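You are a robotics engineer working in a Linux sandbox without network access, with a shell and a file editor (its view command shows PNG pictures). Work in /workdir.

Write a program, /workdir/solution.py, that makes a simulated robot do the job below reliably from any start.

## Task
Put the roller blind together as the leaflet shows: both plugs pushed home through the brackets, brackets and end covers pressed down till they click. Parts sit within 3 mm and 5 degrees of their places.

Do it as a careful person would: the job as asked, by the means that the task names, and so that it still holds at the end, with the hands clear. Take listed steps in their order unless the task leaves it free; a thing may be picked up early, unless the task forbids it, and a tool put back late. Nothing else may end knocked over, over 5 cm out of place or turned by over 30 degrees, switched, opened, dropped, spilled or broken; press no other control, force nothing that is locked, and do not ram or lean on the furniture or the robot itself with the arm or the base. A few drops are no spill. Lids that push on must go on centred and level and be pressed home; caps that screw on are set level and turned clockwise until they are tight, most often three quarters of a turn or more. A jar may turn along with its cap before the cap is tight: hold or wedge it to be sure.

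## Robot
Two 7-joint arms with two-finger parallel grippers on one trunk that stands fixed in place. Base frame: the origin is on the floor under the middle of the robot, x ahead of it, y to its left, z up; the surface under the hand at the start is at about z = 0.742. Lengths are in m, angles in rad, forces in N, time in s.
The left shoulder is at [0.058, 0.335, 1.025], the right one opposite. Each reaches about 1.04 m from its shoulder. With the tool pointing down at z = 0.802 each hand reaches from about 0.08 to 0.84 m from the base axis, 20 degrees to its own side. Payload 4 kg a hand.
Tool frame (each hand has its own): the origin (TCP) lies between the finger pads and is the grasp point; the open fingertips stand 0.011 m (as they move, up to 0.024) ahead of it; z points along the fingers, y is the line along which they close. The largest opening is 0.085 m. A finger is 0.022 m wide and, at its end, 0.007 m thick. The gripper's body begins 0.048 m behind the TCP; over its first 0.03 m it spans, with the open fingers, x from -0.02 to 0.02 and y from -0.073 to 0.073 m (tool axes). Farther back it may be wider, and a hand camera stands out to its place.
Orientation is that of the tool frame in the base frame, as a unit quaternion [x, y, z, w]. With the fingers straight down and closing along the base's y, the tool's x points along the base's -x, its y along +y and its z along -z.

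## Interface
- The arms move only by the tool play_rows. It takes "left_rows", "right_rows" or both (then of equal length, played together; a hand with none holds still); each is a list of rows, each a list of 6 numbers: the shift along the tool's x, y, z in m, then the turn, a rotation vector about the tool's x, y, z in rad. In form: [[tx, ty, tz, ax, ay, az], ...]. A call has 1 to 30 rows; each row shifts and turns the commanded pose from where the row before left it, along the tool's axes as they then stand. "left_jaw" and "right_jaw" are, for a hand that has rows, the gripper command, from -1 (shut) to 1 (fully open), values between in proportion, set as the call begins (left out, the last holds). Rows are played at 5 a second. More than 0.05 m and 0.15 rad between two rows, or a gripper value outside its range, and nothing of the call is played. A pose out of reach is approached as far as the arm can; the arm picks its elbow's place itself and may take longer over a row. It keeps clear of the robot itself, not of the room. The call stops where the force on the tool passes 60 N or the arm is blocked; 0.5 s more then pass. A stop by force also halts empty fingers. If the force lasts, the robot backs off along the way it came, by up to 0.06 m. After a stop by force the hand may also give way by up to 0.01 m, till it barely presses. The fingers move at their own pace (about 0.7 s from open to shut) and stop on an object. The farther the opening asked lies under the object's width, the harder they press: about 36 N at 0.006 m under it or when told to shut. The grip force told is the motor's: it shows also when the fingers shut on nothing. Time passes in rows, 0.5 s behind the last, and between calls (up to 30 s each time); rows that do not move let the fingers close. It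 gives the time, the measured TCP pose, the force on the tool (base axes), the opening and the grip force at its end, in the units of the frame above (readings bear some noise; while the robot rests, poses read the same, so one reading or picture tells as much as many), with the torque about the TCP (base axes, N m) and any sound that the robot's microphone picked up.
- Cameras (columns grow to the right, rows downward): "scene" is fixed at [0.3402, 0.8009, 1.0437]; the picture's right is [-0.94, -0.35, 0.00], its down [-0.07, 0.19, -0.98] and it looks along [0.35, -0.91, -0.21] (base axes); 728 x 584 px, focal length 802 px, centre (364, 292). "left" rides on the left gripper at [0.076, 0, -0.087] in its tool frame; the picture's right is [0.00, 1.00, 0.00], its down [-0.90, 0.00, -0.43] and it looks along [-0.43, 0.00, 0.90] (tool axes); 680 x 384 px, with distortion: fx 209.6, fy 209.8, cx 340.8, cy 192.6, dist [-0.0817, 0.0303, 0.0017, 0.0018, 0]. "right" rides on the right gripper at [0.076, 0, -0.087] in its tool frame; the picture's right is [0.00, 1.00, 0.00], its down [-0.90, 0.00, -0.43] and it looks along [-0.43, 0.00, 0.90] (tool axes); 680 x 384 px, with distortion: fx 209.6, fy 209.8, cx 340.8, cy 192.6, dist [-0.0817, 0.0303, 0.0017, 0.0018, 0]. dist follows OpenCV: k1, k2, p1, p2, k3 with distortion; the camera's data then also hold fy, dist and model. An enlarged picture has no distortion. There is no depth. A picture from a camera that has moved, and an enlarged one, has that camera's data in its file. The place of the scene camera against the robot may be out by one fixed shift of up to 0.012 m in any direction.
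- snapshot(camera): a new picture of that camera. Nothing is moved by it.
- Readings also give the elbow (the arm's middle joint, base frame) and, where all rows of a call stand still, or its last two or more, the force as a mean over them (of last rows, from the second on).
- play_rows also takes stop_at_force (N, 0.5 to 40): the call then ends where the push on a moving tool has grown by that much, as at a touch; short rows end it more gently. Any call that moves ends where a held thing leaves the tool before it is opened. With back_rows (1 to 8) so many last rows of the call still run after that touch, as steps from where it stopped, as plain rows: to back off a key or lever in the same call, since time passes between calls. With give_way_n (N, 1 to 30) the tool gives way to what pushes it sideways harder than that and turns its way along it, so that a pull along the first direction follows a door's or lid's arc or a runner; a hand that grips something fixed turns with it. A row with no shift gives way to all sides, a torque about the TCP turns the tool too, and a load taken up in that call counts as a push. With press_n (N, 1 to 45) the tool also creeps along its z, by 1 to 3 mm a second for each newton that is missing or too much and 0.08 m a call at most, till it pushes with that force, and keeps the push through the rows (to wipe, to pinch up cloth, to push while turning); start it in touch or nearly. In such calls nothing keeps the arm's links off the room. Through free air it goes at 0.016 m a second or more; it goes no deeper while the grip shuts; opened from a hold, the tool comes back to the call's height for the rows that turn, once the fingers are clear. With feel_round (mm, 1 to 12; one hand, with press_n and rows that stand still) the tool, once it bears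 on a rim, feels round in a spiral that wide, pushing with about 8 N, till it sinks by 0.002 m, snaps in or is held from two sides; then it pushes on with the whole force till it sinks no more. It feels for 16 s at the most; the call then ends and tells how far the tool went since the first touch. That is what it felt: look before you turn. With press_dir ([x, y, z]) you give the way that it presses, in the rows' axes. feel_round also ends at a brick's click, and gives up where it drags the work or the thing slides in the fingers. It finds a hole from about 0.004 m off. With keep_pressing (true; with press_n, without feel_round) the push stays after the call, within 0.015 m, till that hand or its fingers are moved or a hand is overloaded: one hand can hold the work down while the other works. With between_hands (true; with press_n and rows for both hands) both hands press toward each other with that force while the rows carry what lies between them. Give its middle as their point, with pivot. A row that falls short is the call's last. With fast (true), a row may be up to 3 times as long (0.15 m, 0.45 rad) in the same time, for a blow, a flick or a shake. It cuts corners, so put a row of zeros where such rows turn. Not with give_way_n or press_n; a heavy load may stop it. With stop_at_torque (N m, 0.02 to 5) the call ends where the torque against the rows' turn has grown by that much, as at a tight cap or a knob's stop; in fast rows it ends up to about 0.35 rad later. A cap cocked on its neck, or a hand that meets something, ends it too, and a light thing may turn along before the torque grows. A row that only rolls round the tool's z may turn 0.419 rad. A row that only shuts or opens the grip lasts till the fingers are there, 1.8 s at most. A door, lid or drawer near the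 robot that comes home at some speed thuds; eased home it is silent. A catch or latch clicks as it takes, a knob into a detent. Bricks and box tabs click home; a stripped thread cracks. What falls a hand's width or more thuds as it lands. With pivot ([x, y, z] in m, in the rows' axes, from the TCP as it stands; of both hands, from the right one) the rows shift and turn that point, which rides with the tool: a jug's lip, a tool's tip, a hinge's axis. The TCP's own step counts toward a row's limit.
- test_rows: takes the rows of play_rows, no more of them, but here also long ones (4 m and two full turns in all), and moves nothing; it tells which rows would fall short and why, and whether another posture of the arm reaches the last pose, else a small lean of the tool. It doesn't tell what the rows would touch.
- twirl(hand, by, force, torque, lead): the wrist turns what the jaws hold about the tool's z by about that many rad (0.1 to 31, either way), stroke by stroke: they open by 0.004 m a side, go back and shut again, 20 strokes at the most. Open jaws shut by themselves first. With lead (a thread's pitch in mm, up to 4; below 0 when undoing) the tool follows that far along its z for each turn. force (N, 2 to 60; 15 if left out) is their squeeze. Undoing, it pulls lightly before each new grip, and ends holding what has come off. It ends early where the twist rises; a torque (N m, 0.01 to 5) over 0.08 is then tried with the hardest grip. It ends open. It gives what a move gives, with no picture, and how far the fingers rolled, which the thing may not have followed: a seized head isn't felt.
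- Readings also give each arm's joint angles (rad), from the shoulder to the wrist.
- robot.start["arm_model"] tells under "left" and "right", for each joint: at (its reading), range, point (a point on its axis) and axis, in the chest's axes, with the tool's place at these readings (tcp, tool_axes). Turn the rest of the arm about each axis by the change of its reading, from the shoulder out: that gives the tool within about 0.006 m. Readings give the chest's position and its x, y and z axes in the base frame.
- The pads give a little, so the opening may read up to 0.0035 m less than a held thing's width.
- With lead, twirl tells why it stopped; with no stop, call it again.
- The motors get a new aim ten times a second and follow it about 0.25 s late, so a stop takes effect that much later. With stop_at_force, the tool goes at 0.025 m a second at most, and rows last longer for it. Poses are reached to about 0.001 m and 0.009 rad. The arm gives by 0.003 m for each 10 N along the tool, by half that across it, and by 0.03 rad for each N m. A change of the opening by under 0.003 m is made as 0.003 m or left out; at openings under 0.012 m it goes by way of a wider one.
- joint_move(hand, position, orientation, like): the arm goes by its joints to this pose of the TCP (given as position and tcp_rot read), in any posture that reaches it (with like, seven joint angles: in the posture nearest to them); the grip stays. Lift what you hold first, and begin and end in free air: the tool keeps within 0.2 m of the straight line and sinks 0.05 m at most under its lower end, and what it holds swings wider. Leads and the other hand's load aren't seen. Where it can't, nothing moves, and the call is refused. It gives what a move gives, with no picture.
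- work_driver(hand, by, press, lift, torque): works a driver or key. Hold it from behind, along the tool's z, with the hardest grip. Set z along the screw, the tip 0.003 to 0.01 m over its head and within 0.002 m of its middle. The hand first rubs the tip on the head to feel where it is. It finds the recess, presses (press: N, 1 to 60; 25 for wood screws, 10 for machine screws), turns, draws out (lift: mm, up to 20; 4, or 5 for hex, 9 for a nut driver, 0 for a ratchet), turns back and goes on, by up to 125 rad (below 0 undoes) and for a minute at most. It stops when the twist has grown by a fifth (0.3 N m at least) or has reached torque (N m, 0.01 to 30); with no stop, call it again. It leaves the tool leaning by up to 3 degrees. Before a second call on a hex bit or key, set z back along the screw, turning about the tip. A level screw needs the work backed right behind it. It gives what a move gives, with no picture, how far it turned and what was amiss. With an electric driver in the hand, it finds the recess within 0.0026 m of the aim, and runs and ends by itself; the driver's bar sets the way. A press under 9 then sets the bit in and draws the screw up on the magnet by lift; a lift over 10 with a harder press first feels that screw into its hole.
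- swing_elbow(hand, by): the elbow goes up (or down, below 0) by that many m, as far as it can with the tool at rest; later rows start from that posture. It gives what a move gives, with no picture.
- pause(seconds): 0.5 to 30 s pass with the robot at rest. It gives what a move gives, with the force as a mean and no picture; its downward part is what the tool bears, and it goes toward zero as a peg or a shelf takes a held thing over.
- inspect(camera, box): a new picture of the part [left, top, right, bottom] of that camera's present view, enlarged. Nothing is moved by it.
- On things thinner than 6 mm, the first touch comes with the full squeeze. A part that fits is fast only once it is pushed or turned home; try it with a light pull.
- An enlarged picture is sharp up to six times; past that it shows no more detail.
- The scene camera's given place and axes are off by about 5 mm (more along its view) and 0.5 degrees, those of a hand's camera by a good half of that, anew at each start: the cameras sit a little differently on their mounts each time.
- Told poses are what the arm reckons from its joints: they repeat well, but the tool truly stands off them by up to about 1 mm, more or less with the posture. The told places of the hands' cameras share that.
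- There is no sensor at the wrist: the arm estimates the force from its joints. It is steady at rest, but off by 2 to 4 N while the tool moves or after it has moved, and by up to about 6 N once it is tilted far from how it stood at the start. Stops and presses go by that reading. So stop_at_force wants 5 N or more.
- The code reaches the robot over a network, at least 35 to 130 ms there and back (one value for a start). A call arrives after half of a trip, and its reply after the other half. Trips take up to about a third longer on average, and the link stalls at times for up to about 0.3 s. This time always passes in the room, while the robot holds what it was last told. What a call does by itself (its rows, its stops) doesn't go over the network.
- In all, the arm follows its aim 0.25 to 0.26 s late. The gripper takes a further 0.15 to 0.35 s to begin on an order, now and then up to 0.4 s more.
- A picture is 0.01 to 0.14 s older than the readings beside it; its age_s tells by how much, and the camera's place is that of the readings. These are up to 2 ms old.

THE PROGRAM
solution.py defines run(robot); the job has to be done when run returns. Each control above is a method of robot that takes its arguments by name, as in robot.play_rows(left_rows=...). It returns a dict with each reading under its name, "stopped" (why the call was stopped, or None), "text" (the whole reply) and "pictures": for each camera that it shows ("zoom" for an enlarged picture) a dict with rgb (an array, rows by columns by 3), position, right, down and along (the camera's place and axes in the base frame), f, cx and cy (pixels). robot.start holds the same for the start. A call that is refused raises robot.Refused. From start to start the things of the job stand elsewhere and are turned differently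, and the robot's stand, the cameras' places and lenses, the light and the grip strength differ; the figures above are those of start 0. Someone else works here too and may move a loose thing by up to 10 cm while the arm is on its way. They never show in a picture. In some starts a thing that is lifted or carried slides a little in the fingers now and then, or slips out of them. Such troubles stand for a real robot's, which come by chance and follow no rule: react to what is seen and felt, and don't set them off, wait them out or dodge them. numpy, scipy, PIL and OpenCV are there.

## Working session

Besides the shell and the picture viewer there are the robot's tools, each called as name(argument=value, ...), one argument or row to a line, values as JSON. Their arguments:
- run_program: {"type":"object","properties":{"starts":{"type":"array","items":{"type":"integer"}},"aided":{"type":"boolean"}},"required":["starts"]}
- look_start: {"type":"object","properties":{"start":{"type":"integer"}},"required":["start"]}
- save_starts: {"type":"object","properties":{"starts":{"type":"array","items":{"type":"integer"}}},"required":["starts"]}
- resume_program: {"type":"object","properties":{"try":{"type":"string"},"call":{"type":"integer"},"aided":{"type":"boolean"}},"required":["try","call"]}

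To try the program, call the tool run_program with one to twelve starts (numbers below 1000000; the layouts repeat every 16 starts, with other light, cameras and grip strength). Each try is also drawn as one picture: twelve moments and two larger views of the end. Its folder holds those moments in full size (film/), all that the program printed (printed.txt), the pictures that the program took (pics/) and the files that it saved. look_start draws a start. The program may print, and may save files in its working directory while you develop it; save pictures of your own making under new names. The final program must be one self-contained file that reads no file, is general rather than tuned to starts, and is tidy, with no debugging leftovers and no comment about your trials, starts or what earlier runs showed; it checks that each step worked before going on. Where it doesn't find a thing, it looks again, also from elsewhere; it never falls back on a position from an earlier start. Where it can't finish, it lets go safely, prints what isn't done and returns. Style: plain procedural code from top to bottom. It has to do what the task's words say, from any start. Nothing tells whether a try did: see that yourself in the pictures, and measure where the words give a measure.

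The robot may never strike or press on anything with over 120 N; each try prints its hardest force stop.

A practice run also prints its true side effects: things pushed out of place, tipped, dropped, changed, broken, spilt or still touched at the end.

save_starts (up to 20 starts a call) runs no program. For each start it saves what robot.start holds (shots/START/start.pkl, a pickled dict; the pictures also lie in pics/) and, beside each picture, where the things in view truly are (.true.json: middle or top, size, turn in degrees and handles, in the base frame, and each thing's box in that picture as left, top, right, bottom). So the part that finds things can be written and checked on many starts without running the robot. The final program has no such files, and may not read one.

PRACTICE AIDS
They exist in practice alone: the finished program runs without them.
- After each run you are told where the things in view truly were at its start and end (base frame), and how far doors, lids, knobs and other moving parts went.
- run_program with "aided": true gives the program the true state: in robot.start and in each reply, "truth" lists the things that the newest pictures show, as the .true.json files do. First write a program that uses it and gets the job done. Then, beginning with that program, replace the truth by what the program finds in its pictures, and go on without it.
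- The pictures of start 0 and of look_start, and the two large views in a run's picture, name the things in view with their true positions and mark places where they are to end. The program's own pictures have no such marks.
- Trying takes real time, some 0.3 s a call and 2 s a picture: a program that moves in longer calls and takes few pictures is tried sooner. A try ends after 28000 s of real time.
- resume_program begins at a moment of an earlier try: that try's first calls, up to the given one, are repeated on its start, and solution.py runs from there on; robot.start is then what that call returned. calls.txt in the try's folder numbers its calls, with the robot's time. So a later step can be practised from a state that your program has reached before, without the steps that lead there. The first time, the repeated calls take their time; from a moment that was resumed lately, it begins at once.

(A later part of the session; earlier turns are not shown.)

```bash
cd /workdir && cat src/d_move.py
```

```text
# ---------------------------------------------------------------- moving the arms

CARRY = 0.14


def act(name, **arguments):
    """Calls the robot, counts what is heard and notices when the held part is gone."""
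    reply = getattr(state.robot, name)(**arguments)
    if "left_position" in reply:
        state.reading = reply
    heard = " ".join(line for line in reply["text"].splitlines() if line.startswith("heard"))
    state.clicks += heard.count("snap") + heard.count("click")
    state.pops += heard.count("pop")
    if state.grip is not None and gap(state.grip.hand) < 2 * MM:
        lost, state.grip = state.grip, None
        raise Failed(f"the {lost.name} slipped out of the fingers")
    return reply


def tool(hand):
    return frame(state.reading[f"{hand}_position"], Rotation.from_quat(state.reading[f"{hand}_tcp_rot"]).as_matrix())


def joints_of(hand):
    return np.array(state.reading[f"{hand}_joint angles"])


def gap(hand):
    return max(round(state.reading[f"{hand}_finger_gap"], 4), 0.0)


def force(hand):
    return np.array(state.reading[f"{hand}_contact_force"])


def holds(hand):
    return state.grip is not None and state.grip.hand == hand


def upright(yaw, lean=0.0, toward=0.0):
    """Tool axes with the camera's side at the heading yaw, the fingers leaning from straight down toward a heading."""
    return rot(lean * np.array([np.sin(toward), -np.cos(toward), 0])) @ rot(yaw * Z) @ np.diag([1.0, -1, -1])


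def euler(axes, bent_back=False):
    """Angles about z, y and z again of a stack of rotations."""
    sign = -1 if bent_back else 1
    return np.c_[np.arctan2(sign * axes[:, 1, 2], sign * axes[:, 0, 2]), sign * np.arccos(np.clip(axes[:, 2, 2], -1, 1)),
                 np.arctan2(sign * axes[:, 2, 1], -sign * axes[:, 2, 0])]


def arm_at(hand, joints):
    """Points along the arm from the elbow to the fingers, and the tool's pose, at joint angles."""
    side = SIDE[hand]
    angles = joints * [-side, 1, side, 1, side, 1, side]
    upper = Rotation.from_euler("ZYZ", angles[:3]).as_matrix()
    fore = upper @ rot(angles[3] * Y)
    axes = fore @ Rotation.from_euler("ZYZ", angles[4:]).as_matrix() @ np.diag([-1.0, -1, 1])
    elbow, wrist, place = SHOULDER * [1, side, 1] + np.cumsum([UPPER_ARM * upper[:, 2], FOREARM * fore[:, 2], WRIST_TO_TOOL * axes[:, 2]], axis=0)
    pose = frame(place, axes)
    return np.r_[np.linspace(elbow, wrist, 5), np.linspace(wrist, place - 0.02 * axes[:, 2], 6), [apply(pose, (0.05, 0, -0.1))]], pose


def posture(hand, pose, near=None):
    """The easiest joint angles for a tool pose, if asked near others, and how awkward they are (inf when out of reach)."""
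    side = SIDE[hand]
    reach = pose[:3, 3] - WRIST_TO_TOOL * pose[:3, 2] - SHOULDER * [1, side, 1]
    distance = np.linalg.norm(reach)
    if not 0.27 < distance < UPPER_ARM + FOREARM - 0.008:
        return None, np.inf
    along = reach / distance
    ahead = (distance ** 2 + UPPER_ARM ** 2 - FOREARM ** 2) / (2 * distance)
    sideways = unit(np.cross(Z, along))
    swivel = np.radians(np.arange(-30, 61, 10))
    out = np.cos(swivel)[:, None] * np.cross(along, sideways) + side * np.sin(swivel)[:, None] * sideways
    upper = (ahead * along + np.sqrt(UPPER_ARM ** 2 - ahead ** 2) * out) / UPPER_ARM
    fore = unit(reach - UPPER_ARM * upper)
    hinge = unit(np.cross(upper, fore))
    shoulder = euler(np.stack([np.cross(hinge, upper), hinge, upper], axis=2))
    elbow = np.arccos(np.sum(upper * fore, axis=1))
    wrist = np.stack([np.cross(hinge, fore), hinge, fore], axis=1) @ pose[:3, :3] @ np.diag([-1.0, -1, 1])
    joints = np.vstack([np.c_[shoulder, elbow, euler(wrist, back)] for back in (False, True)]) * [-side, 1, side, 1, side, 1, side]
    room = (JOINT_LIMITS - np.abs(joints)).min(axis=1)
    cost = (0.4 * np.tile(swivel - 0.15, 2) ** 2 + 0.15 * joints[:, 4] ** 2 + 0.03 * joints[:, 6] ** 2
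            + 3 * np.maximum(0.45 - np.abs(joints[:, 5]), 0) + 4 * np.maximum(0.5 - room, 0)
            + 2 * np.maximum(0.7 - joints[:, 3], 0) + np.where(room < 0.12, np.inf, 0))
    best = np.argmin(cost if near is None else cost + np.sum((joints - near) ** 2, axis=1))
    return joints[best], cost[best]


def hand_points(opening):
    """The corners of the hand's boxes."""
    boxes = hand_boxes(opening)
    return np.concatenate([boxes[:, pick, range(3)] for pick in itertools.product((0, 1), repeat=3)])


def headroom(points):
    """How far points stand above the table and what may be on it."""
    cells = np.clip(((points[:, :2] - MAP[0, 0]) / CELL).round().astype(int), 0, np.array(MAP.shape[:2]) - 1)
    return points[:, 2] - state.table - state.heights[cells[:, 0], cells[:, 1]]


def known_points(but=None):
    """Points on the assembly and on the loose parts."""
    if state.rail is None:
        return np.zeros((0, 3))
    items = [Record(form=assembly(), pose=state.rail)] + [part for part in loose_parts() if part is not but]
    points = np.vstack([apply(item.pose, item.form.points) for item in items])
    return points[np.unique((points / 0.007).round(), axis=0, return_index=True)[1]]


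def effort(hand, pose, opening, obstacles):
    """The cost of a tool pose: an awkward posture, and nearness to things on the table."""
    if pose[2, 2] > -0.3:
        return np.inf
    corners = apply(pose, hand_points(opening))
    if corners[:, 2].min() < state.table + 0.8 * MM:
        return np.inf
    cost = posture(hand, pose)[1]
    if cost == np.inf:
        return cost
    boxes, near = hand_boxes(opening), apply(inv(pose), obstacles)
    near = near[np.all(np.abs(near[:, :2]) < 0.11, axis=1) & (near[:, 2] < 0.03), None]
    depth = np.minimum(near - boxes[:, 0], boxes[:, 1] - near).min(axis=2).max(initial=-1.0)
    crowding = 0.25 - np.linalg.norm((corners - home(OTHER[hand])[:3, 3])[:, :2], axis=1).min()
    return (cost + 0.3 * posture(hand, shifted(pose, 0.06 * Z))[1] + 20 * max(crowding, 0)
            + 40 * max(0.005 - headroom(corners).min(), 0) + 300 * max(depth + 0.002, 0))


def arm_gap(hand, joints):
    """How near the arm's middle line would be to the other arm's."""
    own, other = arm_at(hand, joints)[0], arm_at(OTHER[hand], joints_of(OTHER[hand]))[0]
    return np.linalg.norm(own[:, None] - other, axis=2).min()


def rows_between(start, goal, step=0.03):
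    turn = rotvec(start[:3, :3].T @ goal[:3, :3])
    way = start[:3, :3].T @ (goal[:3, 3] - start[:3, 3])
    count = max(1, int(np.ceil(max(np.linalg.norm(way) / step, np.linalg.norm(turn) / 0.12))))
    return [np.r_[rot(-turn * k / count) @ way / count, turn / count].tolist() for k in range(count)]


def play(hand, rows, **options):
    for first in range(0, len(rows), 30):
        reply = act("play_rows", **{f"{hand}_rows": rows[first:first + 30]}, **options)
        if reply["stopped"]:
            state.aim[hand] = tool(hand)
            break
    return reply


def jaws(hand, opening):
    if abs(gap(hand) - opening) > 3 * MM:
        play(hand, [STILL], **{f"{hand}_jaw": 2 * opening / WIDEST - 1})


def aim(hand):
    """The commanded pose: the last goal while the tool is there, else the pose that is read."""
    distance, angle = apart(state.aim[hand], tool(hand))
    return state.aim[hand] if distance < 2.5 * MM and angle < 1.2 * DEG else tool(hand)


def glide(hand, goal, step=0.03, **options):
    """Moves the tool along a straight line. Tells whether it went all the way."""
    rows = rows_between(aim(hand), goal, step) + [STILL]
    state.aim[hand] = goal
    return not play(hand, rows, **options)["stopped"]


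def settle(hand, goal):
    """Brings the tool exactly to a pose close by."""
    for _ in range(4):
        distance, angle = apart(tool(hand), goal)
        if distance < 0.25 * MM and angle < 0.3 * DEG:
            break
        glide(hand, aim(hand) @ inv(tool(hand)) @ goal, 0.01)


def raised(hand, pose, height):
    """The pose at a height over the table at least, drawn toward the shoulder if the arm needs that."""
    pose = shifted(pose, max(state.table + height - pose[2, 3], 0) * Z)
    inward = unit((SHOULDER * [1, SIDE[hand], 1] - pose[:3, 3]) * [1, 1, 0])
    options = [shifted(pose, by * inward) for by in np.arange(0, 0.2, 0.01)]
    return min(options, key=lambda option: posture(hand, option)[1] + 12 * apart(option, pose)[0])


def rise(hand):
    """Lifts the hand clear of the things on the table."""
    if tool(hand)[2, 3] < state.table + CARRY - 0.01:
        glide(hand, shifted(tool(hand), min(0.06, state.table + CARRY - tool(hand)[2, 3]) * Z), 0.015)
    if tool(hand)[2, 3] < state.table + CARRY - 0.01:
        glide(hand, raised(hand, tool(hand), CARRY))


def home(hand):
    return frame((0.3, 0.57 * SIDE[hand], state.table + 0.25), upright(0, 0.15))


def route_risk(hand, stops):
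    """How near the hand and its load come to the room and the other arm on the way through postures."""
    points = hand_points(gap(hand))
    if holds(hand):
        points = np.r_[points, apply(state.grip.held, state.grip.form.points[::25])]
    risk, stops = 0.0, [joints_of(hand)] + stops
    for start, goal in zip(stops, stops[1:]):
        for joints in np.linspace(start, goal, 2 + int(np.abs(goal - start).max() / 0.15))[1:]:
            swept = apply(arm_at(hand, joints)[1], points)
            risk = max(risk, 0.03 - headroom(swept).min(), state.table + 0.07 - swept[:, 2].min(), 0.13 - arm_gap(hand, joints))
    return risk


def travel(hand, goal, toward=None):
    """Brings the tool to a pose through free air, in a posture that suits the pose it goes toward next."""
    rise(hand)
    like = posture(hand, goal if toward is None else toward)[0]
    over = raised(hand, goal, CARRY)
    if like is None or posture(hand, over)[0] is None:
        raise Failed(f"the {hand} arm doesn't reach")
    drawn = [shifted(pose, [min(0.45 - pose[0, 3], 0), 0, max(state.table + 0.24 - pose[2, 3], 0)]) for pose in (tool(hand), over)]
    routes = []
    for extra, poses in enumerate([[over], [drawn[0], over], [drawn[1], over], [*drawn, over], [home(hand), over]]):
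        stops = [posture(hand, pose, joints_of(hand) if pose is drawn[0] else like) for pose in poses]
        if all(cost < np.inf for _, cost in stops):
            stops = [joints for joints, _ in stops]
            routes.append((route_risk(hand, stops) + 0.002 * extra, list(zip(poses, stops))))
    for _, route in sorted(routes, key=lambda route: route[0]):
        try:
            for pose, joints in route:
                state.aim[hand] = pose
                act("joint_move", hand=hand, position=pose[:3, 3].tolist(), like=joints.tolist(),
                    orientation=Rotation.from_matrix(pose[:3, :3]).as_quat().tolist())
        except state.robot.Refused:
            continue
        if apart(tool(hand), over)[0] < 0.01:
            break
    else:
        if apart(tool(hand), over)[1] < 1.7 and route_risk(hand, [posture(hand, over, joints_of(hand))[0]]) <= 0:
            glide(hand, over)
        if apart(tool(hand), over)[0] > 0.01 or apart(tool(hand), over)[1] > 0.05:
            raise Failed(f"the {hand} arm finds no way")
    if apart(over, goal)[0] > MM:
        glide(hand, goal)


def park(hand):
    if apart(tool(hand), home(hand))[0] > 0.02:
        travel(hand, home(hand))


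# ---------------------------------------------------------------- looking

def look(hand, point, half):
    """An enlarged view round a point, about half wide to its top and its bottom."""
    lens = state.lens[hand]
    seen = apply(inv(tool(hand) @ CAMERA @ state.mount[hand]), point)
    flat = np.clip(seen[:2] / max(seen[2], 0.01), -1.7, 1.7)
    square = flat @ flat
    middle = lens["f"] * flat * (1 + lens["dist"][0] * square + lens["dist"][1] * square ** 2) + [lens["cx"], lens["cy"]]
    size = np.array(lens["rgb"].shape[1::-1])
    box = size * np.clip(2 * half * lens["f"] / max(seen[2], 0.01) / size[1], 1 / 6, 1)
    corner = np.clip(middle - box / 2, 0, size - box)
    reply = act("inspect", camera=hand, box=np.r_[corner, corner + box].round().astype(int).tolist())
    hiders = [([brick(*box) for box in hand_boxes(gap(each))[:-1 if each == hand else None]], tool(each), 0.4 * MM) for each in HANDS]
    return make_view(hand, reply["pictures"]["zoom"], hiders)


def viewpoint(point, axes, distance, above=0.25):
    """The tool pose from which the camera sees a point at a distance, above its picture's middle by an angle."""
    sight = apply(CAMERA, distance * np.array([0, -np.sin(above), np.cos(above)]))
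    return frame(point - axes @ sight, axes)


def go_to_see(hand, point, distance, dislike):
    """Brings a hand's camera to see a point. dislike gives the cost of seeing it from a place."""
    obstacles, best, best_cost = known_points(), None, np.inf
    sights = [rot(azimuth * DEG * Z) @ rot((90 + elevation) * DEG * Y) for azimuth in range(0, 360, 20) for elevation in (30, 45, 60, 75)]
    options = sorted(((dislike(point - distance * axes[:, 2]), axes) for axes in sights), key=lambda option: option[0])
    for base, axes in options:
        if base >= best_cost:
            break
        for roll, aside in itertools.product(range(0, 360, 30), (0, -0.5, 0.5)):
            camera = frame(point - distance * axes[:, 2], axes @ rot(roll * DEG * Z) @ rot(aside * Y - 0.2 * X))
            pose = camera @ inv(CAMERA)
            cost = base + 0.3 * abs(aside) + 30 * max(state.table + 0.1 - pose[2, 3], 0)
            cost += effort(hand, pose, gap(hand), obstacles) if cost < best_cost else np.inf
            if cost < best_cost:
                cost += 40 * max(0.2 - arm_gap(hand, posture(hand, pose)[0]), 0)
                cost += 40 * max(0.04 - headroom(apply(pose, hand_points(gap(hand)))).min(), 0)
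            if cost < best_cost:
                best, best_cost = pose, cost
    if best is None:
        raise Failed(f"the {hand} camera finds no place to look from")
    travel(hand, best)
```

```bash
cd /workdir && cat src/e_find.py
```

```text
# ---------------------------------------------------------------- finding things on the table

CELL = 0.004
MAP = np.stack(np.meshgrid(np.arange(0.1, 1.1, CELL), np.arange(-0.6, 0.8, CELL), indexing="ij"), axis=-1)
ON_TABLE = [8 * MM, 8 * MM, 1.5 * MM, 0.5 * DEG, 0.5 * DEG, 10 * DEG]


def add_edge_maps(view):
    """Gives a view the strength of its sharp edges, and that in each of eight directions."""
    across, down = (cv2.Sobel(view.image, cv2.CV_32F, *order, scale=1 / 8) for order in ((1, 0), (0, 1)))
    xx, yy, xy = (np.sum(a * b, axis=2) for a, b in ((across, across), (down, down), (across, down)))
    slope = np.sqrt(np.hypot(xx - yy, 2 * xy))
    sharp = np.maximum(slope - cv2.GaussianBlur(slope, (0, 0), 3), 0)
    angle = np.arctan2(2 * xy, xx - yy) / 2
    grain = cv2.medianBlur(np.clip(slope * 2000, 0, 255).astype(np.uint8), 61) / np.float32(2000)
    least = np.clip(1.8 * grain, 0.016, 0.04 if state.lens[view.hand]["rgb"].mean() > 30 else 0.08)
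    view.busy = cv2.dilate(np.float32(cv2.blur(sharp, (3, 3)) > least), np.ones((5, 5)))
    view.directed = np.array([sharp ** 2 / (sharp ** 2 + 0.025 ** 2) * np.cos(angle - k * np.pi / 8) ** 8 for k in range(8)])


def map_table(views, known=()):
    """Marks the cells of the table that are bare, and guesses how high unknown things stand on the others."""
    points = np.dstack([MAP, np.full(MAP.shape[:2], state.table)])
    seen, busy = np.zeros((2, *MAP.shape[:2]), bool)
    for view in views:
        where = pixels(view, apply(inv(camera_of(view)), points))
        inside = in_picture(view, where, 3)
        for solids, place, *_ in view.hiders + [(item.form.solids, item.pose) for item in known]:
            inside[inside] = ~hidden(apply(inv(place), points[inside]), apply(inv(place), camera_of(view)[:3, 3]), solids, 4 * MM)
        seen |= inside
        busy |= inside & (sample(view.busy, where) > 0.5)
    specks, _ = ndimage.label(busy, np.ones((3, 3)))
    busy &= np.bincount(specks.ravel())[specks] > 15
    patches, _ = ndimage.label(ndimage.binary_erosion(seen & ~busy, iterations=2))
    bare = ndimage.binary_dilation(patches == np.bincount(patches[patches > 0]).argmax(), iterations=2)
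    hull = cv2.convexHull(np.argwhere(bare)[:, ::-1].astype(np.int32))
    top = cv2.fillConvexPoly(np.zeros(bare.shape, np.uint8), hull, 1)
    state.taken = (cv2.dilate(top, np.ones((25, 25))) > 0) & ndimage.binary_dilation(~bare, iterations=3)
    state.room = ndimage.distance_transform_edt(bare) * CELL
    behind = MAP[..., 0] > 0.6 if state.rail is None else apply(inv(state.rail), points)[..., 1] > 0.05
    state.heights = np.minimum(1.7 * ndimage.distance_transform_edt(~bare) * CELL, np.where(behind, 0.27, 0.05))
    for hand in {view.hand for view in views}:
        spots = [(view, pixels(view, apply(inv(camera_of(view)), points[state.room > 0.01]))) for view in views if view.hand == hand]
        state.table_colour[hand] = np.median(np.vstack([sample(view.image, where[in_picture(view, where, 3)]) for view, where in spots]), axis=0)


def coloured(kind, view):
    """Where a view has a kind's colour. Colours count from the table's, blueness in steps from that to grey."""
    table = state.table_colour[view.hand]
    low, high = np.transpose(kind.colour)
    contrast = (cv2.blur(view.image, (3, 3)) - table) / [1, max(GREY_BLUENESS - table[1], 0.25), 1]
    return cv2.morphologyEx(np.all((contrast > low) & (contrast < high), axis=2).astype(np.float32), cv2.MORPH_OPEN, np.ones((3, 3)))


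def lone_patches(mask, view, radius):
    """The patches of a mask that are about as large as a part."""
    _, labels, sizes, _ = cv2.connectedComponentsWithStats(mask.astype(np.uint8))
    extent = sizes[:, 2:4].max(axis=1) / view.f * (camera_of(view)[2, 3] - state.table)
    return mask * ((extent > 0.8 * radius) & (extent < 5 * radius))[labels]


def colour_contrast(kind, item, views):
    """How much more of a kind's colour there is just inside a body's silhouette than outside it."""
    found = [np.zeros(3)]
    for view in views:
        edge = outline(item.form, item.pose, view, view.hiders)
        if edge.rim.any():
            step = edge.normals * view.f * MM / edge.seen[:, 2:]
            inside, outside = sample(coloured(kind, view), np.array([edge.where - 2 * step, edge.where + 4 * step]))
            found.append((inside - 0.7 * outside)[edge.rim])
    return np.concatenate(found).mean()


def resting(way, place, yaw):
    return frame((*place[:2], state.table), rot(yaw * Z)) @ way.pose


def spaced(weights, count):
    """So many indices, each standing for the same sum of weights."""
    sums = np.cumsum(weights)
    return np.searchsorted(sums, (np.arange(count) + 0.5) / count * sums[-1])


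def candidates(kind, way, views, count, lone):
    """The poses of a part at rest whose outlines best meet the edges and the colours in the views."""
    every = 1 if kind.radius < 0.1 else 3
    places = MAP[::every, ::every][state.taken[::every, ::every]]
    middles = np.c_[places, np.full(len(places), state.table + apply(way.pose, way.form.points)[:, 2].mean())]
    masks = [coloured(kind, view) for view in views]
    spots = [pixels(view, apply(inv(camera_of(view)), middles)) for view in views]
    patches = [lone_patches(mask, view, kind.radius) for view, mask in zip(views, masks)] if lone else masks
    likely = np.any([in_picture(view, where, 0) & (sample(cv2.blur(patch, (41, 41)), where) > 0.08)
                     for view, where, patch in zip(views, spots, patches)], axis=0)
    yaws = np.linspace(0, way.turn, int(np.ceil(way.turn * kind.radius / (1.4 * every * CELL))), endpoint=False)
    form = packed(way.form.rows[::1 + len(way.form.rows) // 1000 * 2], way.form.solids)
    sums = np.zeros((4, len(yaws), len(places)))
    tiles = np.unique(np.floor(places / 0.2), axis=0, return_inverse=True)[1].ravel()
    for view, where, mask in zip(views, spots, masks):
        to_camera = inv(camera_of(view))
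        slack = np.ones((int(every * CELL * view.f / 0.7) * 2 + 1,) * 2)
        planes = [cv2.dilate(plane, slack) for plane in (*view.directed, mask)] + [cv2.erode(mask, slack), np.ones_like(mask)]
        planes = np.pad([cv2.blur(plane, (3, 3)) for plane in planes], ((0, 0), (1, 1), (1, 1)))
        near = likely & in_picture(view, where, -0.7 * kind.radius * view.f / 0.35)
        for tile in np.unique(tiles[near]):
            members = np.flatnonzero(near & (tiles == tile))
            middle = places[members].mean(axis=0)
            offsets = ((places[members] - middle) @ to_camera[:3, :2].T).astype(np.float32)
            for k, yaw in enumerate(yaws):
                edge = outline(form, resting(way, middle, yaw), view)
                direction = np.round(np.arctan2(edge.normals[:, 1], edge.normals[:, 0]) * 8 / np.pi).astype(int) % 8
                weights = edge.lengths / np.sqrt(ndimage.uniform_filter1d(np.bincount(direction, edge.lengths, 8), 3, mode="wrap")[direction] + 1e-6)
                lines, rim = spaced(weights * np.where(edge.rim, 1, 0.4), 40), spaced(weights * edge.rim, 20)
                outward = np.c_[edge.normals[rim], np.zeros(20)] * MM
                points = np.r_[edge.seen[lines], edge.seen[rim] - 2 * outward, edge.seen[rim] + 6 * outward, edge.seen[rim]]
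                plane = np.r_[direction[lines], np.repeat([8, 9, 10], 20)]
                spot = pixels(view, points[:, None].astype(np.float32) + offsets) + 1.5
                column, row = np.moveaxis(np.clip(spot, 0, np.array(planes.shape[:0:-1]) - 1).astype(int), 2, 0)
                sums[:, k, members] += [part.mean(axis=0) for part in np.split(planes[plane[:, None], row, column], [40, 60, 80])]
    edges, inside, outside = sums[:3] / (sums[3] + 0.15)
    scores, poses = edges * (inside - 0.7 * outside), []
    for _ in range(count):
        k, j = np.unravel_index(scores.argmax(), scores.shape)
        poses.append(resting(way, places[j], yaws[k]))
        turned = np.abs(wrap((yaws - yaws[k]) * FULL / way.turn)) * way.turn / FULL
        scores[np.ix_(turned < 0.5, np.linalg.norm(places - places[j], axis=1) < 0.015 * every)] = 0
    return poses


def search(kind, way, views, count, lone):
    """Parts that rest in a way, as fitted to the views, each with its merit."""
    found = []
    for pose in candidates(kind, way, views, count, lone):
        unsure = np.multiply(ON_TABLE, [1, 1, 2 if state.rail is not None else 10, 1, 1, 1])
        part = fit([body(way.form, pose, unsure)], views, 4 * MM if kind.radius < 0.1 else 11 * MM)
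        part.way, part.merit = way, part.share ** 2 * max(colour_contrast(kind, part, views), 0) ** 0.7
        found.append(part)
    for view in views:
        view.shift = SAME
    return found


def find_rail(views):
    """The assembly's pose, with x toward the robot's right."""
    way = rest(assembly(), RAIL_HEIGHT / MM, turn=FULL if state.fitted else HALF)
    found = search(Record(radius=0.2, colour=GREY), way, views, 6, False)
    for rail in found:
        rail.pose = rail.pose @ (TURNED if rail.pose[1, 0] > 0 and not state.fitted else SAME)
    best = max(found, key=lambda rail: rail.share * (rail.pose[1, 0] < 0))
    note('rail', [(round(r.share, 2), centre(r)[:2].round(2)) for r in found])
    if best.share < 0.55:
        raise Failed("the rail is not to be seen")
    return level(best.pose)


def calibrate(hand):
    """Corrects a hand camera's mount from views of the rail's near end, and takes the table's height from them."""
    side, obstacles = SIDE[hand], known_points()
    end = apply(state.rail, (-side * 0.17, 0, 0))
    park(OTHER[hand])
    travel(hand, viewpoint(apply(state.rail, (-side * 0.08, 0, 0)), upright(0, 0.15), 0.33))
    views = [look(hand, state.rail[:3, 3], 0.14)]
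    rail = fit([body(RAIL, state.rail, [0.01, 0.01, 0.01, 0.02 * DEG, 0.02 * DEG, 3 * DEG])], views, 6 * MM)
    for yaw, lean, toward in ((side * 2.4, 0.35, 0), (side * 1.7, 0.25, -side * 1.5), (0, 0.1, 0), (-side * 1.7, 0.25, side * 1.5)):
        pose = viewpoint(end, upright(yaw, lean, toward), 0.21)
        if effort(hand, pose, WIDEST, obstacles) < 3:
            travel(hand, pose)
            views.append(look(hand, end, 0.05))
    for start in (6 * MM, 2 * MM):
        rail = fit([body(RAIL, rail.pose, [0.01, 0.01, 0.01, 0.02 * DEG, 0.02 * DEG, 3 * DEG])], views, start, (hand,))
    note('calibrated', hand, len(views), rail.share, show(rail.pose), show(state.mount[hand]))
    if rail.share < 0.6:
        state.mount[hand] = SAME
        raise Failed("the rail is not where it was")
    state.rail, state.levels[hand] = level(rail.pose), rail.pose[2, 3] - RAIL_HEIGHT
    state.table = np.mean(list(state.levels.values()))


def wanted(name):
    """How many parts of a kind still lie loose."""
    held = state.grip is not None and state.grip.name == name
    return sum(step[0] == name and step not in state.fitted for step in STEPS) - held


def loose_parts():
    return [part for name, parts in state.found.items() for part in parts[:wanted(name)]]


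def survey(names):
    """Looks over the table with both hands and finds the rail and loose parts. Each survey looks from other places."""
    aside = 0.04 * np.array([np.sin(2.4 * state.surveys), np.sin(1.5 * state.surveys), 0])
    state.surveys += 1
    views = []
    for hand in HANDS:
        jaws(hand, WIDEST)
    for x in (0.34, 0.52, 0.70):
        for hand, y in (("right", -0.09), ("left", 0.35)):
            travel(hand, viewpoint(np.array([x, y, state.table]) + aside, upright(0, 0.2), 0.36))
        views += [look(hand, np.array([x, y, state.table]) + aside, 0.16) for hand, y in (("left", 0.35), ("right", -0.09))]
    for view in views:
        add_edge_maps(view)
    map_table(views)
    state.rail = find_rail(views)
    if len(state.levels) < 2:
        map_table(views, [Record(form=RAIL, pose=state.rail)])
        for hand in HANDS:
            calibrate(hand)
    map_table(views)
    for name in names:
        kind, state.found[name] = KINDS[name], []
        for lone in (kind.radius < 0.1, False):
            if sum(part.merit > 0.25 for part in state.found[name]) < wanted(name):
                parts = [part for way in kind.rests for part in search(kind, way, views, 4 * wanted(name), lone)]
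                state.found[name] = distinct(state.found[name] + parts, name)
        note(name, [(round(p.share, 2), round(p.merit, 2), [w is p.way for w in kind.rests].index(True), centre(p)[:2].round(3)) for p in state.found[name][:4]])
    map_table(views, [Record(form=assembly(), pose=state.rail)] + loose_parts())


def distinct(parts, name):
    """The likely ones among parts, best first, without doubles and without those that are fitted."""
    kept = []
    taken = [centre(Record(form=KINDS[step[0]].form, pose=state.rail @ seat_of(*step))) for step in state.fitted]
    for part in sorted(parts, key=lambda part: -part.merit):
        if part.merit > 0.15 and all(np.linalg.norm(centre(part) - place) > 0.025 for place in taken):
            part.name = name
            kept.append(part)
            taken.append(centre(part))
    return kept
```

```bash
cd /workdir && cat src/f_handle.py
```

```text
# ---------------------------------------------------------------- taking parts up and putting them down

def easiest(hand, name, pose, held, opening, obstacles):
    """The cost and the pose of the easiest of a part's twins for a hand that holds it as held."""
    poses = [pose @ twin for twin in KINDS[name].twins]
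    costs = [effort(hand, twin @ inv(held), opening, obstacles) for twin in poses]
    return min(costs), poses[int(np.argmin(costs))]


def holds_at(name, pose, obstacles, options):
    """For each option (hand, grasp) that can hold a part at a pose: the cost and the part's twin."""
    found = {key: easiest(key[0], name, pose, inv(KINDS[name].grasps[key[1]].pose), KINDS[name].grasps[key[1]].opening, obstacles)
             for key in options}
    return {key: value for key, value in found.items() if value[0] < np.inf}


def free_spots(name):
    """Bare places on the table with room for a part and the fingers, away from the rail's ends."""
    places, room = MAP[::10, ::10].reshape(-1, 2), state.room[::10, ::10].ravel()
    beside = np.abs(apply(inv(state.rail), np.c_[places, room])[:, 1]) > 0.07
    merit = np.where((room > KINDS[name].radius + 0.005) & beside & (np.abs(places[:, 0] - 0.52) < 0.24), np.minimum(room, 0.08), 0)
    merit *= np.linalg.norm(places - state.rail[:2, 3], axis=1) < 0.5
    return [(places[k], 25 * (0.08 - merit[k])) for k in np.argsort(-merit)[:70] if merit[k] > 0]


def fitting_hands(name, end):
    return ["left" if end == LEFT_END else "right"] if "plug" in name else HANDS


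def lay_options(name, end, obstacles):
    """Poses on the table, each with the cost of taking the part from there to its seat."""
    options = [(hand, k) for hand in fitting_hands(name, end) for k, grasp in enumerate(KINDS[name].grasps) if grasp.seats]
    at_seat = holds_at(name, state.rail @ seat_of(name, end), obstacles, options)
    found = []
    for way in (way for way in KINDS[name].rests if way.lay):
        for (place, crowding), yaw in itertools.product(free_spots(name), np.arange(0, way.turn, 30 * DEG)):
            pose = resting(way, place, yaw)
            costs = [cost + at_seat[key][0] for key, (cost, _) in holds_at(name, pose, obstacles, at_seat).items()]
            if costs:
                found.append(Record(cost=min(costs) + crowding, pose=pose, way=way))
    return at_seat, sorted(found, key=lambda option: option.cost)


def plan_pick(part, end):
    """Chooses hand and grasp: one that seats the part, or one that lays it down to be taken again."""
    name, kind, obstacles = part.name, KINDS[part.name], known_points(but=part)
    at_pick = holds_at(name, part.pose, obstacles, itertools.product(HANDS, range(len(kind.grasps))))
    direct = [key for key in at_pick if key[0] in fitting_hands(name, end) and kind.grasps[key[1]].seats]
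    at_seat = holds_at(name, state.rail @ seat_of(name, end), obstacles, direct)
    plans = [(at_pick[key][0] + cost, key, None) for key, (cost, _) in at_seat.items()]
    if at_pick and min([plan[0] for plan in plans], default=np.inf) > min(cost for cost, _ in at_pick.values()) + 2.0:
        for option in lay_options(name, end, obstacles)[1][:120]:
            plans += [(at_pick[key][0] + 0.5 * cost + option.cost + 1.0, key, option)
                      for key, (cost, _) in holds_at(name, option.pose, obstacles, at_pick).items()]
    if not plans:
        raise Failed(f"the {name} is out of reach")
    cost, (hand, k), lay = min(plans, key=lambda plan: plan[0])
    note('plan', name, hand, k, 'cost %.2f pick %.2f' % (cost, at_pick[hand, k][0]), lay and show(lay.pose))
    return Record(hand=hand, grasp=kind.grasps[k], twin=inv(part.pose) @ at_pick[hand, k][1], lay=lay)


def refind(part, hand, start):
    """Corrects a loose part's pose by a close look. Tells whether it is there."""
    view = look(hand, centre(part), KINDS[part.name].radius + 0.02)
    view.hiders += [(assembly().solids, state.rail, MM)] + [(other.form.solids, other.pose, MM) for other in loose_parts() if other is not part]
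    loose = [10 * MM, 10 * MM, 3 * MM if part.name == "roller" else 0.6 * MM, DEG, DEG, 15 * DEG]
    seen = max((fit([body(part.form, part.pose, loose)], [view], reach) for reach in (start, 3 * start)), key=lambda item: item.share)
    note('refind', part.name, hand, '%.2f' % seen.share, dd(seen.pose, part.pose), true_off(part.name, seen)); dump('refind', view, [seen])
    part.pose = seen.pose
    return seen.share > 0.62


def confirmed_part(name, end):
    """The loose part of a kind that is nearest to an end of the rail, once a slanted close look has shown it."""
    while len(state.found.get(name, [])) >= 1:
        part = max(state.found[name][:wanted(name)], key=lambda part: end * apply(inv(state.rail), centre(part))[0])
        place = centre(part)
        hand = min(HANDS, key=lambda hand: np.linalg.norm(place - apply(shifted(SAME, 0.1 * Y), SHOULDER * [1, SIDE[hand], 1])))
        park(OTHER[hand])
        slant = {"roller": 0.0}.get(name, 0.45)
        go_to_see(hand, place, 0.19 + KINDS[name].radius,
                  lambda eye: 2 * abs(unit(eye - place)[2] - 0.85) + 3 * abs(abs(unit(eye - place) @ part.pose[:3, 0]) - slant))
        if refind(part, hand, 3 * MM):
            return part
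        state.found[name] = [other for other in state.found[name] if other is not part and other.merit > 0.25]
    raise Failed(f"no {name} is to be seen")


def close_on(hand, goal, grasp, name):
    """Lowers the open fingers to a pose and shuts them on a part."""
    glide(hand, shifted(goal, 0.045 * Z))
    for _ in range(2):
        if glide(hand, goal, 0.005, stop_at_force=10):
            break
    told('down', hand, goal)
    if apart(tool(hand), goal)[0] > 4 * MM:
        raise Failed(f"the fingers met something over the {name}")
    jaws(hand, 0)
    told('grip', hand, goal)
    if not -4 * MM < gap(hand) - grasp.width < 2 * MM:
        jaws(hand, grasp.opening)
        raise Failed(f"the fingers missed the {name}")


def pick(part, plan):
    hand, grasp = plan.hand, plan.grasp
    park(OTHER[hand])
    rise(hand)
    jaws(hand, grasp.opening)
    goal = part.pose @ plan.twin @ grasp.pose
    travel(hand, shifted(goal, 0.06 * Z), goal)
    if not refind(part, hand, 2 * MM):
        raise Failed(f"the {part.name} is not where it was")
    goal = part.pose @ plan.twin @ grasp.pose
    close_on(hand, goal, grasp, part.name)
    held = inv(tool(hand)) @ part.pose @ plan.twin
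    held[1, 3] -= (held @ grasp.pose)[1, 3]
    state.grip = Record(hand=hand, name=part.name, form=KINDS[part.name].form, held=held, grasp=grasp, taken_at=goal)
    state.found[part.name] = [other for other in state.found[part.name] if other is not part]
    state.placed = False
    glide(hand, shifted(goal, 0.02 * Z), 0.005)
    rise(hand)


def release():
    grip, state.grip = state.grip, None
    jaws(grip.hand, grip.grasp.opening)


def lay_down(goal):
    """Sets the held part down, with the tool at a pose or where it touches on the way there."""
    hand = state.grip.hand
    travel(hand, shifted(goal, 0.035 * Z), goal)
    for _ in range(2):
        if glide(hand, shifted(goal, 0.3 * MM * Z), 0.002, stop_at_force=6):
            break
    told('laid', hand, goal)
    release()
    rise(hand)


def fetch(part, end):
    """Ends with a part in a grasp in which it can be fitted."""
    for _ in range(3):
        plan = plan_pick(part, end)
        pick(part, plan)
        if plan.lay is None:
            return
        held = state.grip.held
        lay_down(easiest(plan.hand, part.name, plan.lay.pose, held, plan.grasp.opening, known_points())[1] @ inv(held))
        part = Record(name=part.name, form=plan.lay.way.form, pose=plan.lay.pose, merit=1.0)
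        if not refind(part, plan.hand, 3 * MM):
            raise Failed(f"the {part.name} did not stay where it was laid")
    raise Failed(f"the {part.name} can't be taken the right way")


def free_hands():
    """Lifts both hands off whatever they touch. A carried part is put back where it was taken."""
    for hand in sorted(HANDS, key=holds):
        if not holds(hand) and state.reading[f"{hand}_grip_force"] > 3 and gap(hand) > 2 * MM:
            jaws(hand, min(gap(hand) + 0.02, WIDEST))
        rise(hand)
    if state.grip is not None:
        park(OTHER[state.grip.hand])
        lay_down(state.grip.taken_at)
```

```bash
cd /workdir && cat src/g_steps.py
```

```text
# ---------------------------------------------------------------- fitting the parts

IN_HAND = [3 * MM, 0.6 * MM, 3 * MM, DEG, 6 * DEG, DEG]
RAIL_PLAY = [4 * MM, 4 * MM, 0.8 * MM, 0.02 * DEG, 0.02 * DEG, 0.7 * DEG]
SLIDES = (0, 3, -3, 6, -6, 9, -9)


def work_spot(name, end):
    """The point that has to be seen while a part goes in, in the base frame."""
    along, height = {"bracket": (SLOT, 0.02), "roller": (SLOT - 0.01, 0.04), "cover": (SLOT + 0.006, 0.05)}.get(name, (SLOT + 0.02, AXIS))
    return apply(state.rail, (end * along, 0, height))


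def bring_helper(end):
    """Brings the free hand's camera to where it sees the held part and its seat across the holding hand's view."""
    grip = state.grip
    spot, holder = work_spot(grip.name, end), tool(grip.hand)
    own_sight = unit(apply(holder, CAMERA[:3, 3]) - spot)
    points = apply(holder @ grip.held, grip.form.points[::10])
    points = apply(inv(holder), points[np.linalg.norm(points - spot, axis=1) < 0.09])
    solids = [brick(*box) for box in hand_boxes(gap(grip.hand))]
    telling = {"bracket": (X, 0.5), "roller": (Y, 0.75), "cover": (Y, 0.8)}.get(grip.name, (Y, 0.7))

    def dislike(eye):
        sight = unit(eye - spot)
        return (4 * hidden(points, apply(inv(holder), eye), solids, 3 * MM).mean() + 2 * (sight @ own_sight) ** 2
                + 3 * max(telling[1] - abs(sight @ state.rail[:3, :3] @ telling[0]), 0))

    go_to_see(OTHER[grip.hand], spot, 0.27, dislike)


def fit_with_assembly(guesses, views, start, slides):
    """Fits a part along with the assembly: first the assembly from places along the rail, then each guess of the part."""
    form = assembly()

    def attempt(guess, pose):
        bodies = [Record(**vars(guess)), body(form, frame((*pose[:2, 3], state.table + RAIL_HEIGHT), level(pose)[:3, :3]), RAIL_PLAY)]
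        fit(bodies, views, start)
        return bodies

    best = max((attempt(guesses[0], state.rail @ frame(slide * MM * X)) for slide in slides), key=lambda bodies: bodies[1].share)
    best = max([best] + [attempt(guess, best[1].pose) for guess in guesses[1:]], key=lambda bodies: bodies[0].share + bodies[1].share)
    for view in views: dump('fit', view, best)
    note('fit %.2f %.2f' % (best[0].share, best[1].share), 'rail', dd(best[1].pose, state.rail), truth_line(*best))
    if best[1].share < 0.55:
        raise Failed("the rail is not where it was")
    state.rail = best[1].pose
    return best[0]


def measure(end, widely):
    """Finds how the part lies in the hand and where the assembly is, from both hands' cameras."""
    grip = state.grip
    spot, holder = work_spot(grip.name, end), tool(grip.hand)
    long = grip.name == "roller"
    views = [look(grip.hand, holder[:3, 3] if long else spot, 0.1 if long else 0.05), look(OTHER[grip.hand], spot, 0.06)]
    slips = [SAME] + [frame(-drop * MM * holder[2, :3], rot(turn * DEG * Y)) for drop, turn in ((4, 0), (8, 0), (0, 7), (0, -7)) if widely]
    guesses = [body(grip.form, holder @ slip @ grip.held, IN_HAND, holder[:3, :3]) for slip in slips]
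    part = fit_with_assembly(guesses, views, (2.5 if widely else 1.2) * MM, SLIDES if widely else SLIDES[:1])
    note('held', dd(inv(holder) @ part.pose, grip.held))
    if part.share < 0.5 or abs(gap(grip.hand) - grip.grasp.width) > 4 * MM:
        raise Failed(f"the {grip.name} has shifted in the fingers")
    grip.held = inv(holder) @ part.pose


def over_seat(seat, offset):
    """The tool pose that holds the part at an offset from its seat, both in the rail's frame."""
    pose = state.rail @ shifted(seat, offset)
    if "plug" in state.grip.name or state.grip.name == "roller":
        across = pose[:3, :3].T @ state.grip.level @ state.grip.held[:3, 1]
        pose = pose @ frame(axes=rot(np.arctan2(across[2], across[1]) * X))
    return pose @ inv(state.grip.held)


def approach(name, end, entry):
    """Carries the held part to where it enters, an offset from its seat. Gives the seat's twin that it aims at."""
    grip = state.grip
    cost, pose = easiest(grip.hand, name, state.rail @ seat_of(name, end), grip.held, grip.grasp.opening, known_points())
    if cost == np.inf:
        raise Failed(f"the {name} can't be fitted as it is held")
    seat, grip.level = inv(state.rail) @ pose, (pose @ inv(grip.held))[:3, :3]
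    clear = entry + 0.015 * unit(entry) + 0.006 * Z
    park(OTHER[grip.hand])
    travel(grip.hand, over_seat(seat, clear), pose @ inv(grip.held))
    bring_helper(end or -SIDE[OTHER[grip.hand]])
    measure(end or -SIDE[OTHER[grip.hand]], True)
    return seat


def align(seat, end, entry):
    """Brings the held part exactly to where it enters."""
    grip = state.grip
    for attempt in range(4):
        goal = over_seat(seat, entry)
        glide(grip.hand, goal, 0.01)
        settle(grip.hand, goal)
        measure(end or -SIDE[OTHER[grip.hand]], attempt == 0)
        if apart(goal, over_seat(seat, entry))[0] < 0.8 * MM:
            break
    settle(grip.hand, over_seat(seat, entry))


def short_of(seat):
    """Where the held part is against its seat, in the rail's axes."""
    return (inv(state.rail) @ tool(state.grip.hand) @ state.grip.held)[:3, 3] - seat[:3, 3]


def nudge(hand, by, step=0.01, **options):
    """Moves the tool by a step given in the rail's axes."""
    return glide(hand, shifted(aim(hand), state.rail[:3, :3] @ by), step, **options)


def press(hand, direction, newtons, rows=(STILL,) * 8, **options):
    """Presses along a direction given in the rail's axes."""
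    way = tool(hand)[:3, :3].T @ state.rail[:3, :3] @ direction
    play(hand, list(rows), press_n=newtons, press_dir=way.tolist(), **options)
    state.aim[hand] = tool(hand)
    told('press %d' % newtons, hand)


def lower(seat, aside=np.zeros(3)):
    """Lowers the held part toward its seat till it bears on something. Tells how high over the seat it is."""
    hand = state.grip.hand
    for _ in range(3):
        before = short_of(seat)[2]
        done = glide(hand, aim(hand) @ inv(tool(hand)) @ over_seat(seat, aside), 1.2 * MM, stop_at_force=7)
        told('lowered', hand); note(short_of(seat) * 1e3)
        if done or short_of(seat)[2] > before - 0.7 * MM:
            break
    return short_of(seat)[2]


def press_till_click(hand, forces):
    """Presses down harder and harder. Tells whether something clicked."""
    clicks = state.clicks
    for newtons in forces:
        if state.clicks == clicks:
            press(hand, -Z, newtons)
    press(hand, -Z, 2)
    return state.clicks > clicks


def easiest_pose(hand, poses, opening):
    """The easiest of some tool poses given in the rail's frame."""
    obstacles = known_points()
    return min((state.rail @ pose for pose in poses), key=lambda pose: effort(hand, pose, opening, obstacles))


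def press_down(name, end):
    """Presses on the top of a part with the shut fingertips. Tells whether it clicked."""
    hand = "right" if end == RIGHT_END else "left"
    top = apply(seat_of(name, end), (KINDS[name].form.points[:, 2].max() + 0.02) * Z)
    rise(hand)
    jaws(hand, 0)
    goal = easiest_pose(hand, [frame(top, upright(yaw, lean, HALF / 2)) @ frame(-fingertip(0) * Z)
                               for yaw in (0, HALF) for lean in (0, 0.2)], 0.0)
    travel(hand, goal)
    nudge(hand, -0.02 * Z, 1.2 * MM, stop_at_force=7)
    told('tip touch', hand, goal)
    clicked = press_till_click(hand, (20, 32, 45))
    nudge(hand, 0.05 * Z)
    return clicked


def find_at_seat(name, end):
    """Looks from two places for a part at its seat. Gives it with its shift from there, in the rail's axes, and its turn."""
    seat, views = seat_of(name, end), []
    hand = "right" if end == RIGHT_END else "left"
    spot = apply(state.rail, (-SIDE[hand] * SLOT, 0, AXIS))
    rise(hand)
    park(OTHER[hand])
    jaws(hand, WIDEST)
    for side in unit(np.array([(0.15 * SIDE[hand], -0.8, 0.6), (-0.35 * SIDE[hand], 0.35, 0.85)])):
        go_to_see(hand, spot, 0.22, lambda eye: 6 - 6 * unit(eye - spot) @ state.rail[:3, :3] @ side)
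        views.append(look(hand, spot, 0.055))
    outward, most = (end * X, KINDS[name].form.points[:, 0].max()) if "plug" in name else (Z, 0.01)
    guesses = [body(KINDS[name].form, state.rail @ shifted(seat, by * outward), [3 * MM] * 3 + [3 * DEG] * 3) for by in np.arange(0, most, 4 * MM)]
    part = fit_with_assembly(guesses, views, 2.5 * MM, SLIDES)
    note('off seat', dd(inv(state.rail) @ part.pose, seat), 'clicks', state.clicks)
    if part.share < 0.55:
        state.placed = False
        raise Failed(f"the {name} is not to be seen at its place")
    part.name, part.shift, part.turn = name, (inv(state.rail) @ part.pose - seat)[:3, 3], apart(part.pose, state.rail @ seat)[1]
    return part


def leave_placed(height):
    hand = state.grip.hand
    release()
    state.placed = True
    nudge(hand, height * Z)


def place_bracket(end):
    hand, entry = state.grip.hand, 0.012 * Z
    seat = approach("bracket", end, entry)
    for _ in range(3):
        align(seat, end, entry)
        lower(seat)
        state.clicked = press_till_click(hand, (10, 16, 24) if short_of(seat)[2] < 3 * MM else (10, 16))
        note(short_of(seat) * 1e3)
        if state.clicked or short_of(seat)[2] < 3 * MM:
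            return leave_placed(0.06)
        nudge(hand, 1.3 * entry - short_of(seat))
    raise Failed("the bracket doesn't go into its slot")


def place_roller(end):
    hand, entry = state.grip.hand, 0.042 * Z
    seat = approach("roller", end, entry)
    for _ in range(3):
        align(seat, end, entry)
        if lower(seat) < 3 * MM:
            return leave_placed(0.08)
        nudge(hand, 1.1 * entry - short_of(seat), 0.004)
    raise Failed("the roller doesn't go between the brackets")


def over_roller(hand, end):
    """Brings the open hand over the middle of the fitted roller, leaning toward an end. Gives the pose in which it grips."""
    middle, grasp = seat_of("roller", 0) @ (SAME if end == LEFT_END else TURNED), KINDS["roller"].grasps[0]
    goal = easiest_pose(hand, [middle @ roll @ frame(axes=rot(lean * DEG * Y)) @ grasp.pose for roll in ROLLS for lean in (20, 35)], grasp.opening)
    rise(hand)
    jaws(hand, grasp.opening)
    travel(hand, shifted(goal, 0.05 * Z), goal)
    return goal


def drive_plug(hand, end, to_go, axis, swing):
    """Pushes a gripped plug in against the other hand, which holds the roller, and lets go of both.
    The plug sits tight, so it is turned to and fro meanwhile, about an axis of the rail."""
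    other, start = OTHER[hand], tool(hand)

    def span():
        return end * (tool(hand) - tool(other))[:3, 3] @ state.rail[:3, 0]

    at_home = span() - to_go
    pivot = apply(inv(start) @ state.rail, (end * (SLOT + to_go), 0, AXIS)) * [1, 0, 1]
    turn = start[:3, :3].T @ state.rail[:3, :3] @ axis * swing / 4
    rows = [[0, 0, 0, *(way * turn)] for way in [0] * 4 + [1] * 4 + [-1] * 8 + [1] * 4 + [0] * 2]
    for newtons in (13, 17) + (21,) * 12:
        before = span()
        press(hand, -end * X, newtons, rows, pivot=pivot.tolist())
        note('to go %.1f' % (1e3 * (span() - at_home)), force(other))
        if span() < at_home - 3 * MM or before - span() < 0.6 * MM and newtons > 20:
            break
    press(hand, -end * X, 1, [STILL] * 15)
    state.rail = state.rail @ frame(((tool(hand) - start)[:3, 3] @ state.rail[:3, 0] + end * (to_go - max(span() - at_home, 0))) * X)
    state.grip, state.placed = None, True
    jaws(other, KINDS["roller"].grasps[0].opening)
    jaws(hand, KINDS["idle plug"].grasps[0].opening)
    nudge(hand, end * 4 * MM * X)
    nudge(hand, 0.06 * Z)


def place_plug(end):
    hand, name = state.grip.hand, state.grip.name
    entry = end * (state.grip.form.points[:, 0].max() + 3 * MM) * X
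    seat = approach(name, end, entry)
    align(seat, end, entry)
    backing = over_roller(OTHER[hand], end)
    nudge(hand, -end * 6 * MM * X, 1.2 * MM, stop_at_force=6)
    told('fed', hand); note(short_of(seat) * 1e3)
    try:
        close_on(OTHER[hand], backing, KINDS["roller"].grasps[0], "roller")
    except Failed:
        nudge(hand, end * 0.015 * X)
        raise
    nudge(OTHER[hand], (AXIS + 0.5 * MM - seat_of("roller", 0)[2, 3]) * Z)
    drive_plug(hand, end, end * short_of(seat)[0], X, 12 * DEG)


def place_cover(end):
    """The lips under the cover's top may catch on the bracket or on the plug's head; then it is shifted a little."""
    hand, entry = state.grip.hand, 0.05 * Z - end * 0.5 * MM * X
    seat = approach("cover", end, entry)
    for _ in range(3):
        align(seat, end, entry)
        for attempt, inward in enumerate((0.5, 1.5, -0.7, 2.5)):
            aside = -end * inward * MM * X
            if attempt > 0:
                settle(hand, over_seat(seat, aside + 9 * MM * Z))
            if lower(seat, aside) > 7 * MM:
                break
            state.clicked = press_till_click(hand, (12, 20, 28))
            note(short_of(seat) * 1e3)
            if state.clicked or short_of(seat)[2] < 1.8 * MM:
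                return leave_placed(0.07)
        nudge(hand, (0.055 - short_of(seat)[2]) * Z, 0.004)
    raise Failed("the cover doesn't go over the bracket")


def secure_clip(name, end):
    """Sees that a bracket or a cover sits down and has clicked. One that sits askew is taken off and set again."""
    for attempt in range(4):
        part = find_at_seat(name, end)
        if np.linalg.norm(part.shift) < 1.8 * MM and part.turn < 3.5 * DEG and (state.clicked or attempt > 1 and part.shift[2] < 0.5 * MM):
            return
        if np.linalg.norm(part.shift) < 2.8 * MM:
            state.clicked = press_down(name, end) or state.clicked
        else:
            fetch(part, end)
            PLACE[name](end)
    raise Failed(f"the {name} doesn't click home")


def secure_roller(name, end):
    part = find_at_seat(name, end)
    if np.linalg.norm(apply(inv(state.rail) @ part.pose, -SLOT * X) - apply(seat_of(name, end), -SLOT * X)) > 3 * MM:
        fetch(part, end)
        raise Failed("the roller doesn't lie in its cradle")


def secure_plug(name, end):
    """Sees that a plug's head lies against the bracket. If not, grips it again and pushes."""
    hand, grasps = fitting_hands(name, end)[0], KINDS[name].grasps
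    for attempt in range(4):
        to_go = end * find_at_seat(name, end).shift[0]
        if to_go < 0.7 * MM:
            return
        plug = shifted(seat_of(name, end), end * to_go * X)
        goal = easiest_pose(hand, [plug @ roll @ grasp.pose for roll in ROLLS for grasp in grasps[:2]], grasps[0].opening)
        jaws(hand, grasps[0].opening)
        travel(hand, shifted(goal, 0.05 * Z), goal)
        close_on(OTHER[hand], over_roller(OTHER[hand], end), KINDS["roller"].grasps[0], "roller")
        close_on(hand, goal, grasps[0], name)
        drive_plug(hand, end, to_go, *((X, 12 * DEG) if attempt % 2 else (Z, 2.4 * DEG)))
    raise Failed(f"the {name} doesn't go home")


PLACE = {"bracket": place_bracket, "roller": place_roller, "spring plug": place_plug, "idle plug": place_plug, "cover": place_cover}
SECURE = {"bracket": secure_clip, "roller": secure_roller, "spring plug": secure_plug, "idle plug": secure_plug, "cover": secure_clip}
ATTEMPTS = 12


def do_step(name, end):
    """Fetches, places and secures a part. After a mishap it looks the table over again and tries anew."""
    state.placed = False
    for attempt in range(ATTEMPTS):
        try:
            free_hands()
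            if attempt > 0 or state.rail is None:
                survey([name] if state.found else KINDS)
            if not state.placed:
                fetch(confirmed_part(name, end), end)
                PLACE[name](end)
            SECURE[name](name, end)
            state.fitted.append((name, end))
            checkpoint()
            return True
        except (Failed, state.robot.Refused) as trouble:
            print(f"Trying again: {trouble}")
    return False


def run(robot):
    vars(state).update(robot=robot, reading=robot.start, lens=robot.start["pictures"], mount={hand: SAME for hand in HANDS},
                       table=0.742, levels={}, table_colour={}, heights=np.zeros(MAP.shape[:2]), rail=None, found={},
                       fitted=[], grip=None, placed=False, clicked=False, clicks=0, pops=0, surveys=0)
    state.aim = {hand: tool(hand) for hand in HANDS}
    restore()
    for step in STEPS:
        if step not in state.fitted and not do_step(*step):
            print("Not fitted:", ", ".join(name for name, _ in STEPS[len(state.fitted):]))
            break
    for finish in (free_hands, lambda: park("left"), lambda: park("right")):
        try:
            finish()
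        except (Failed, robot.Refused) as trouble:
            print(trouble)
```

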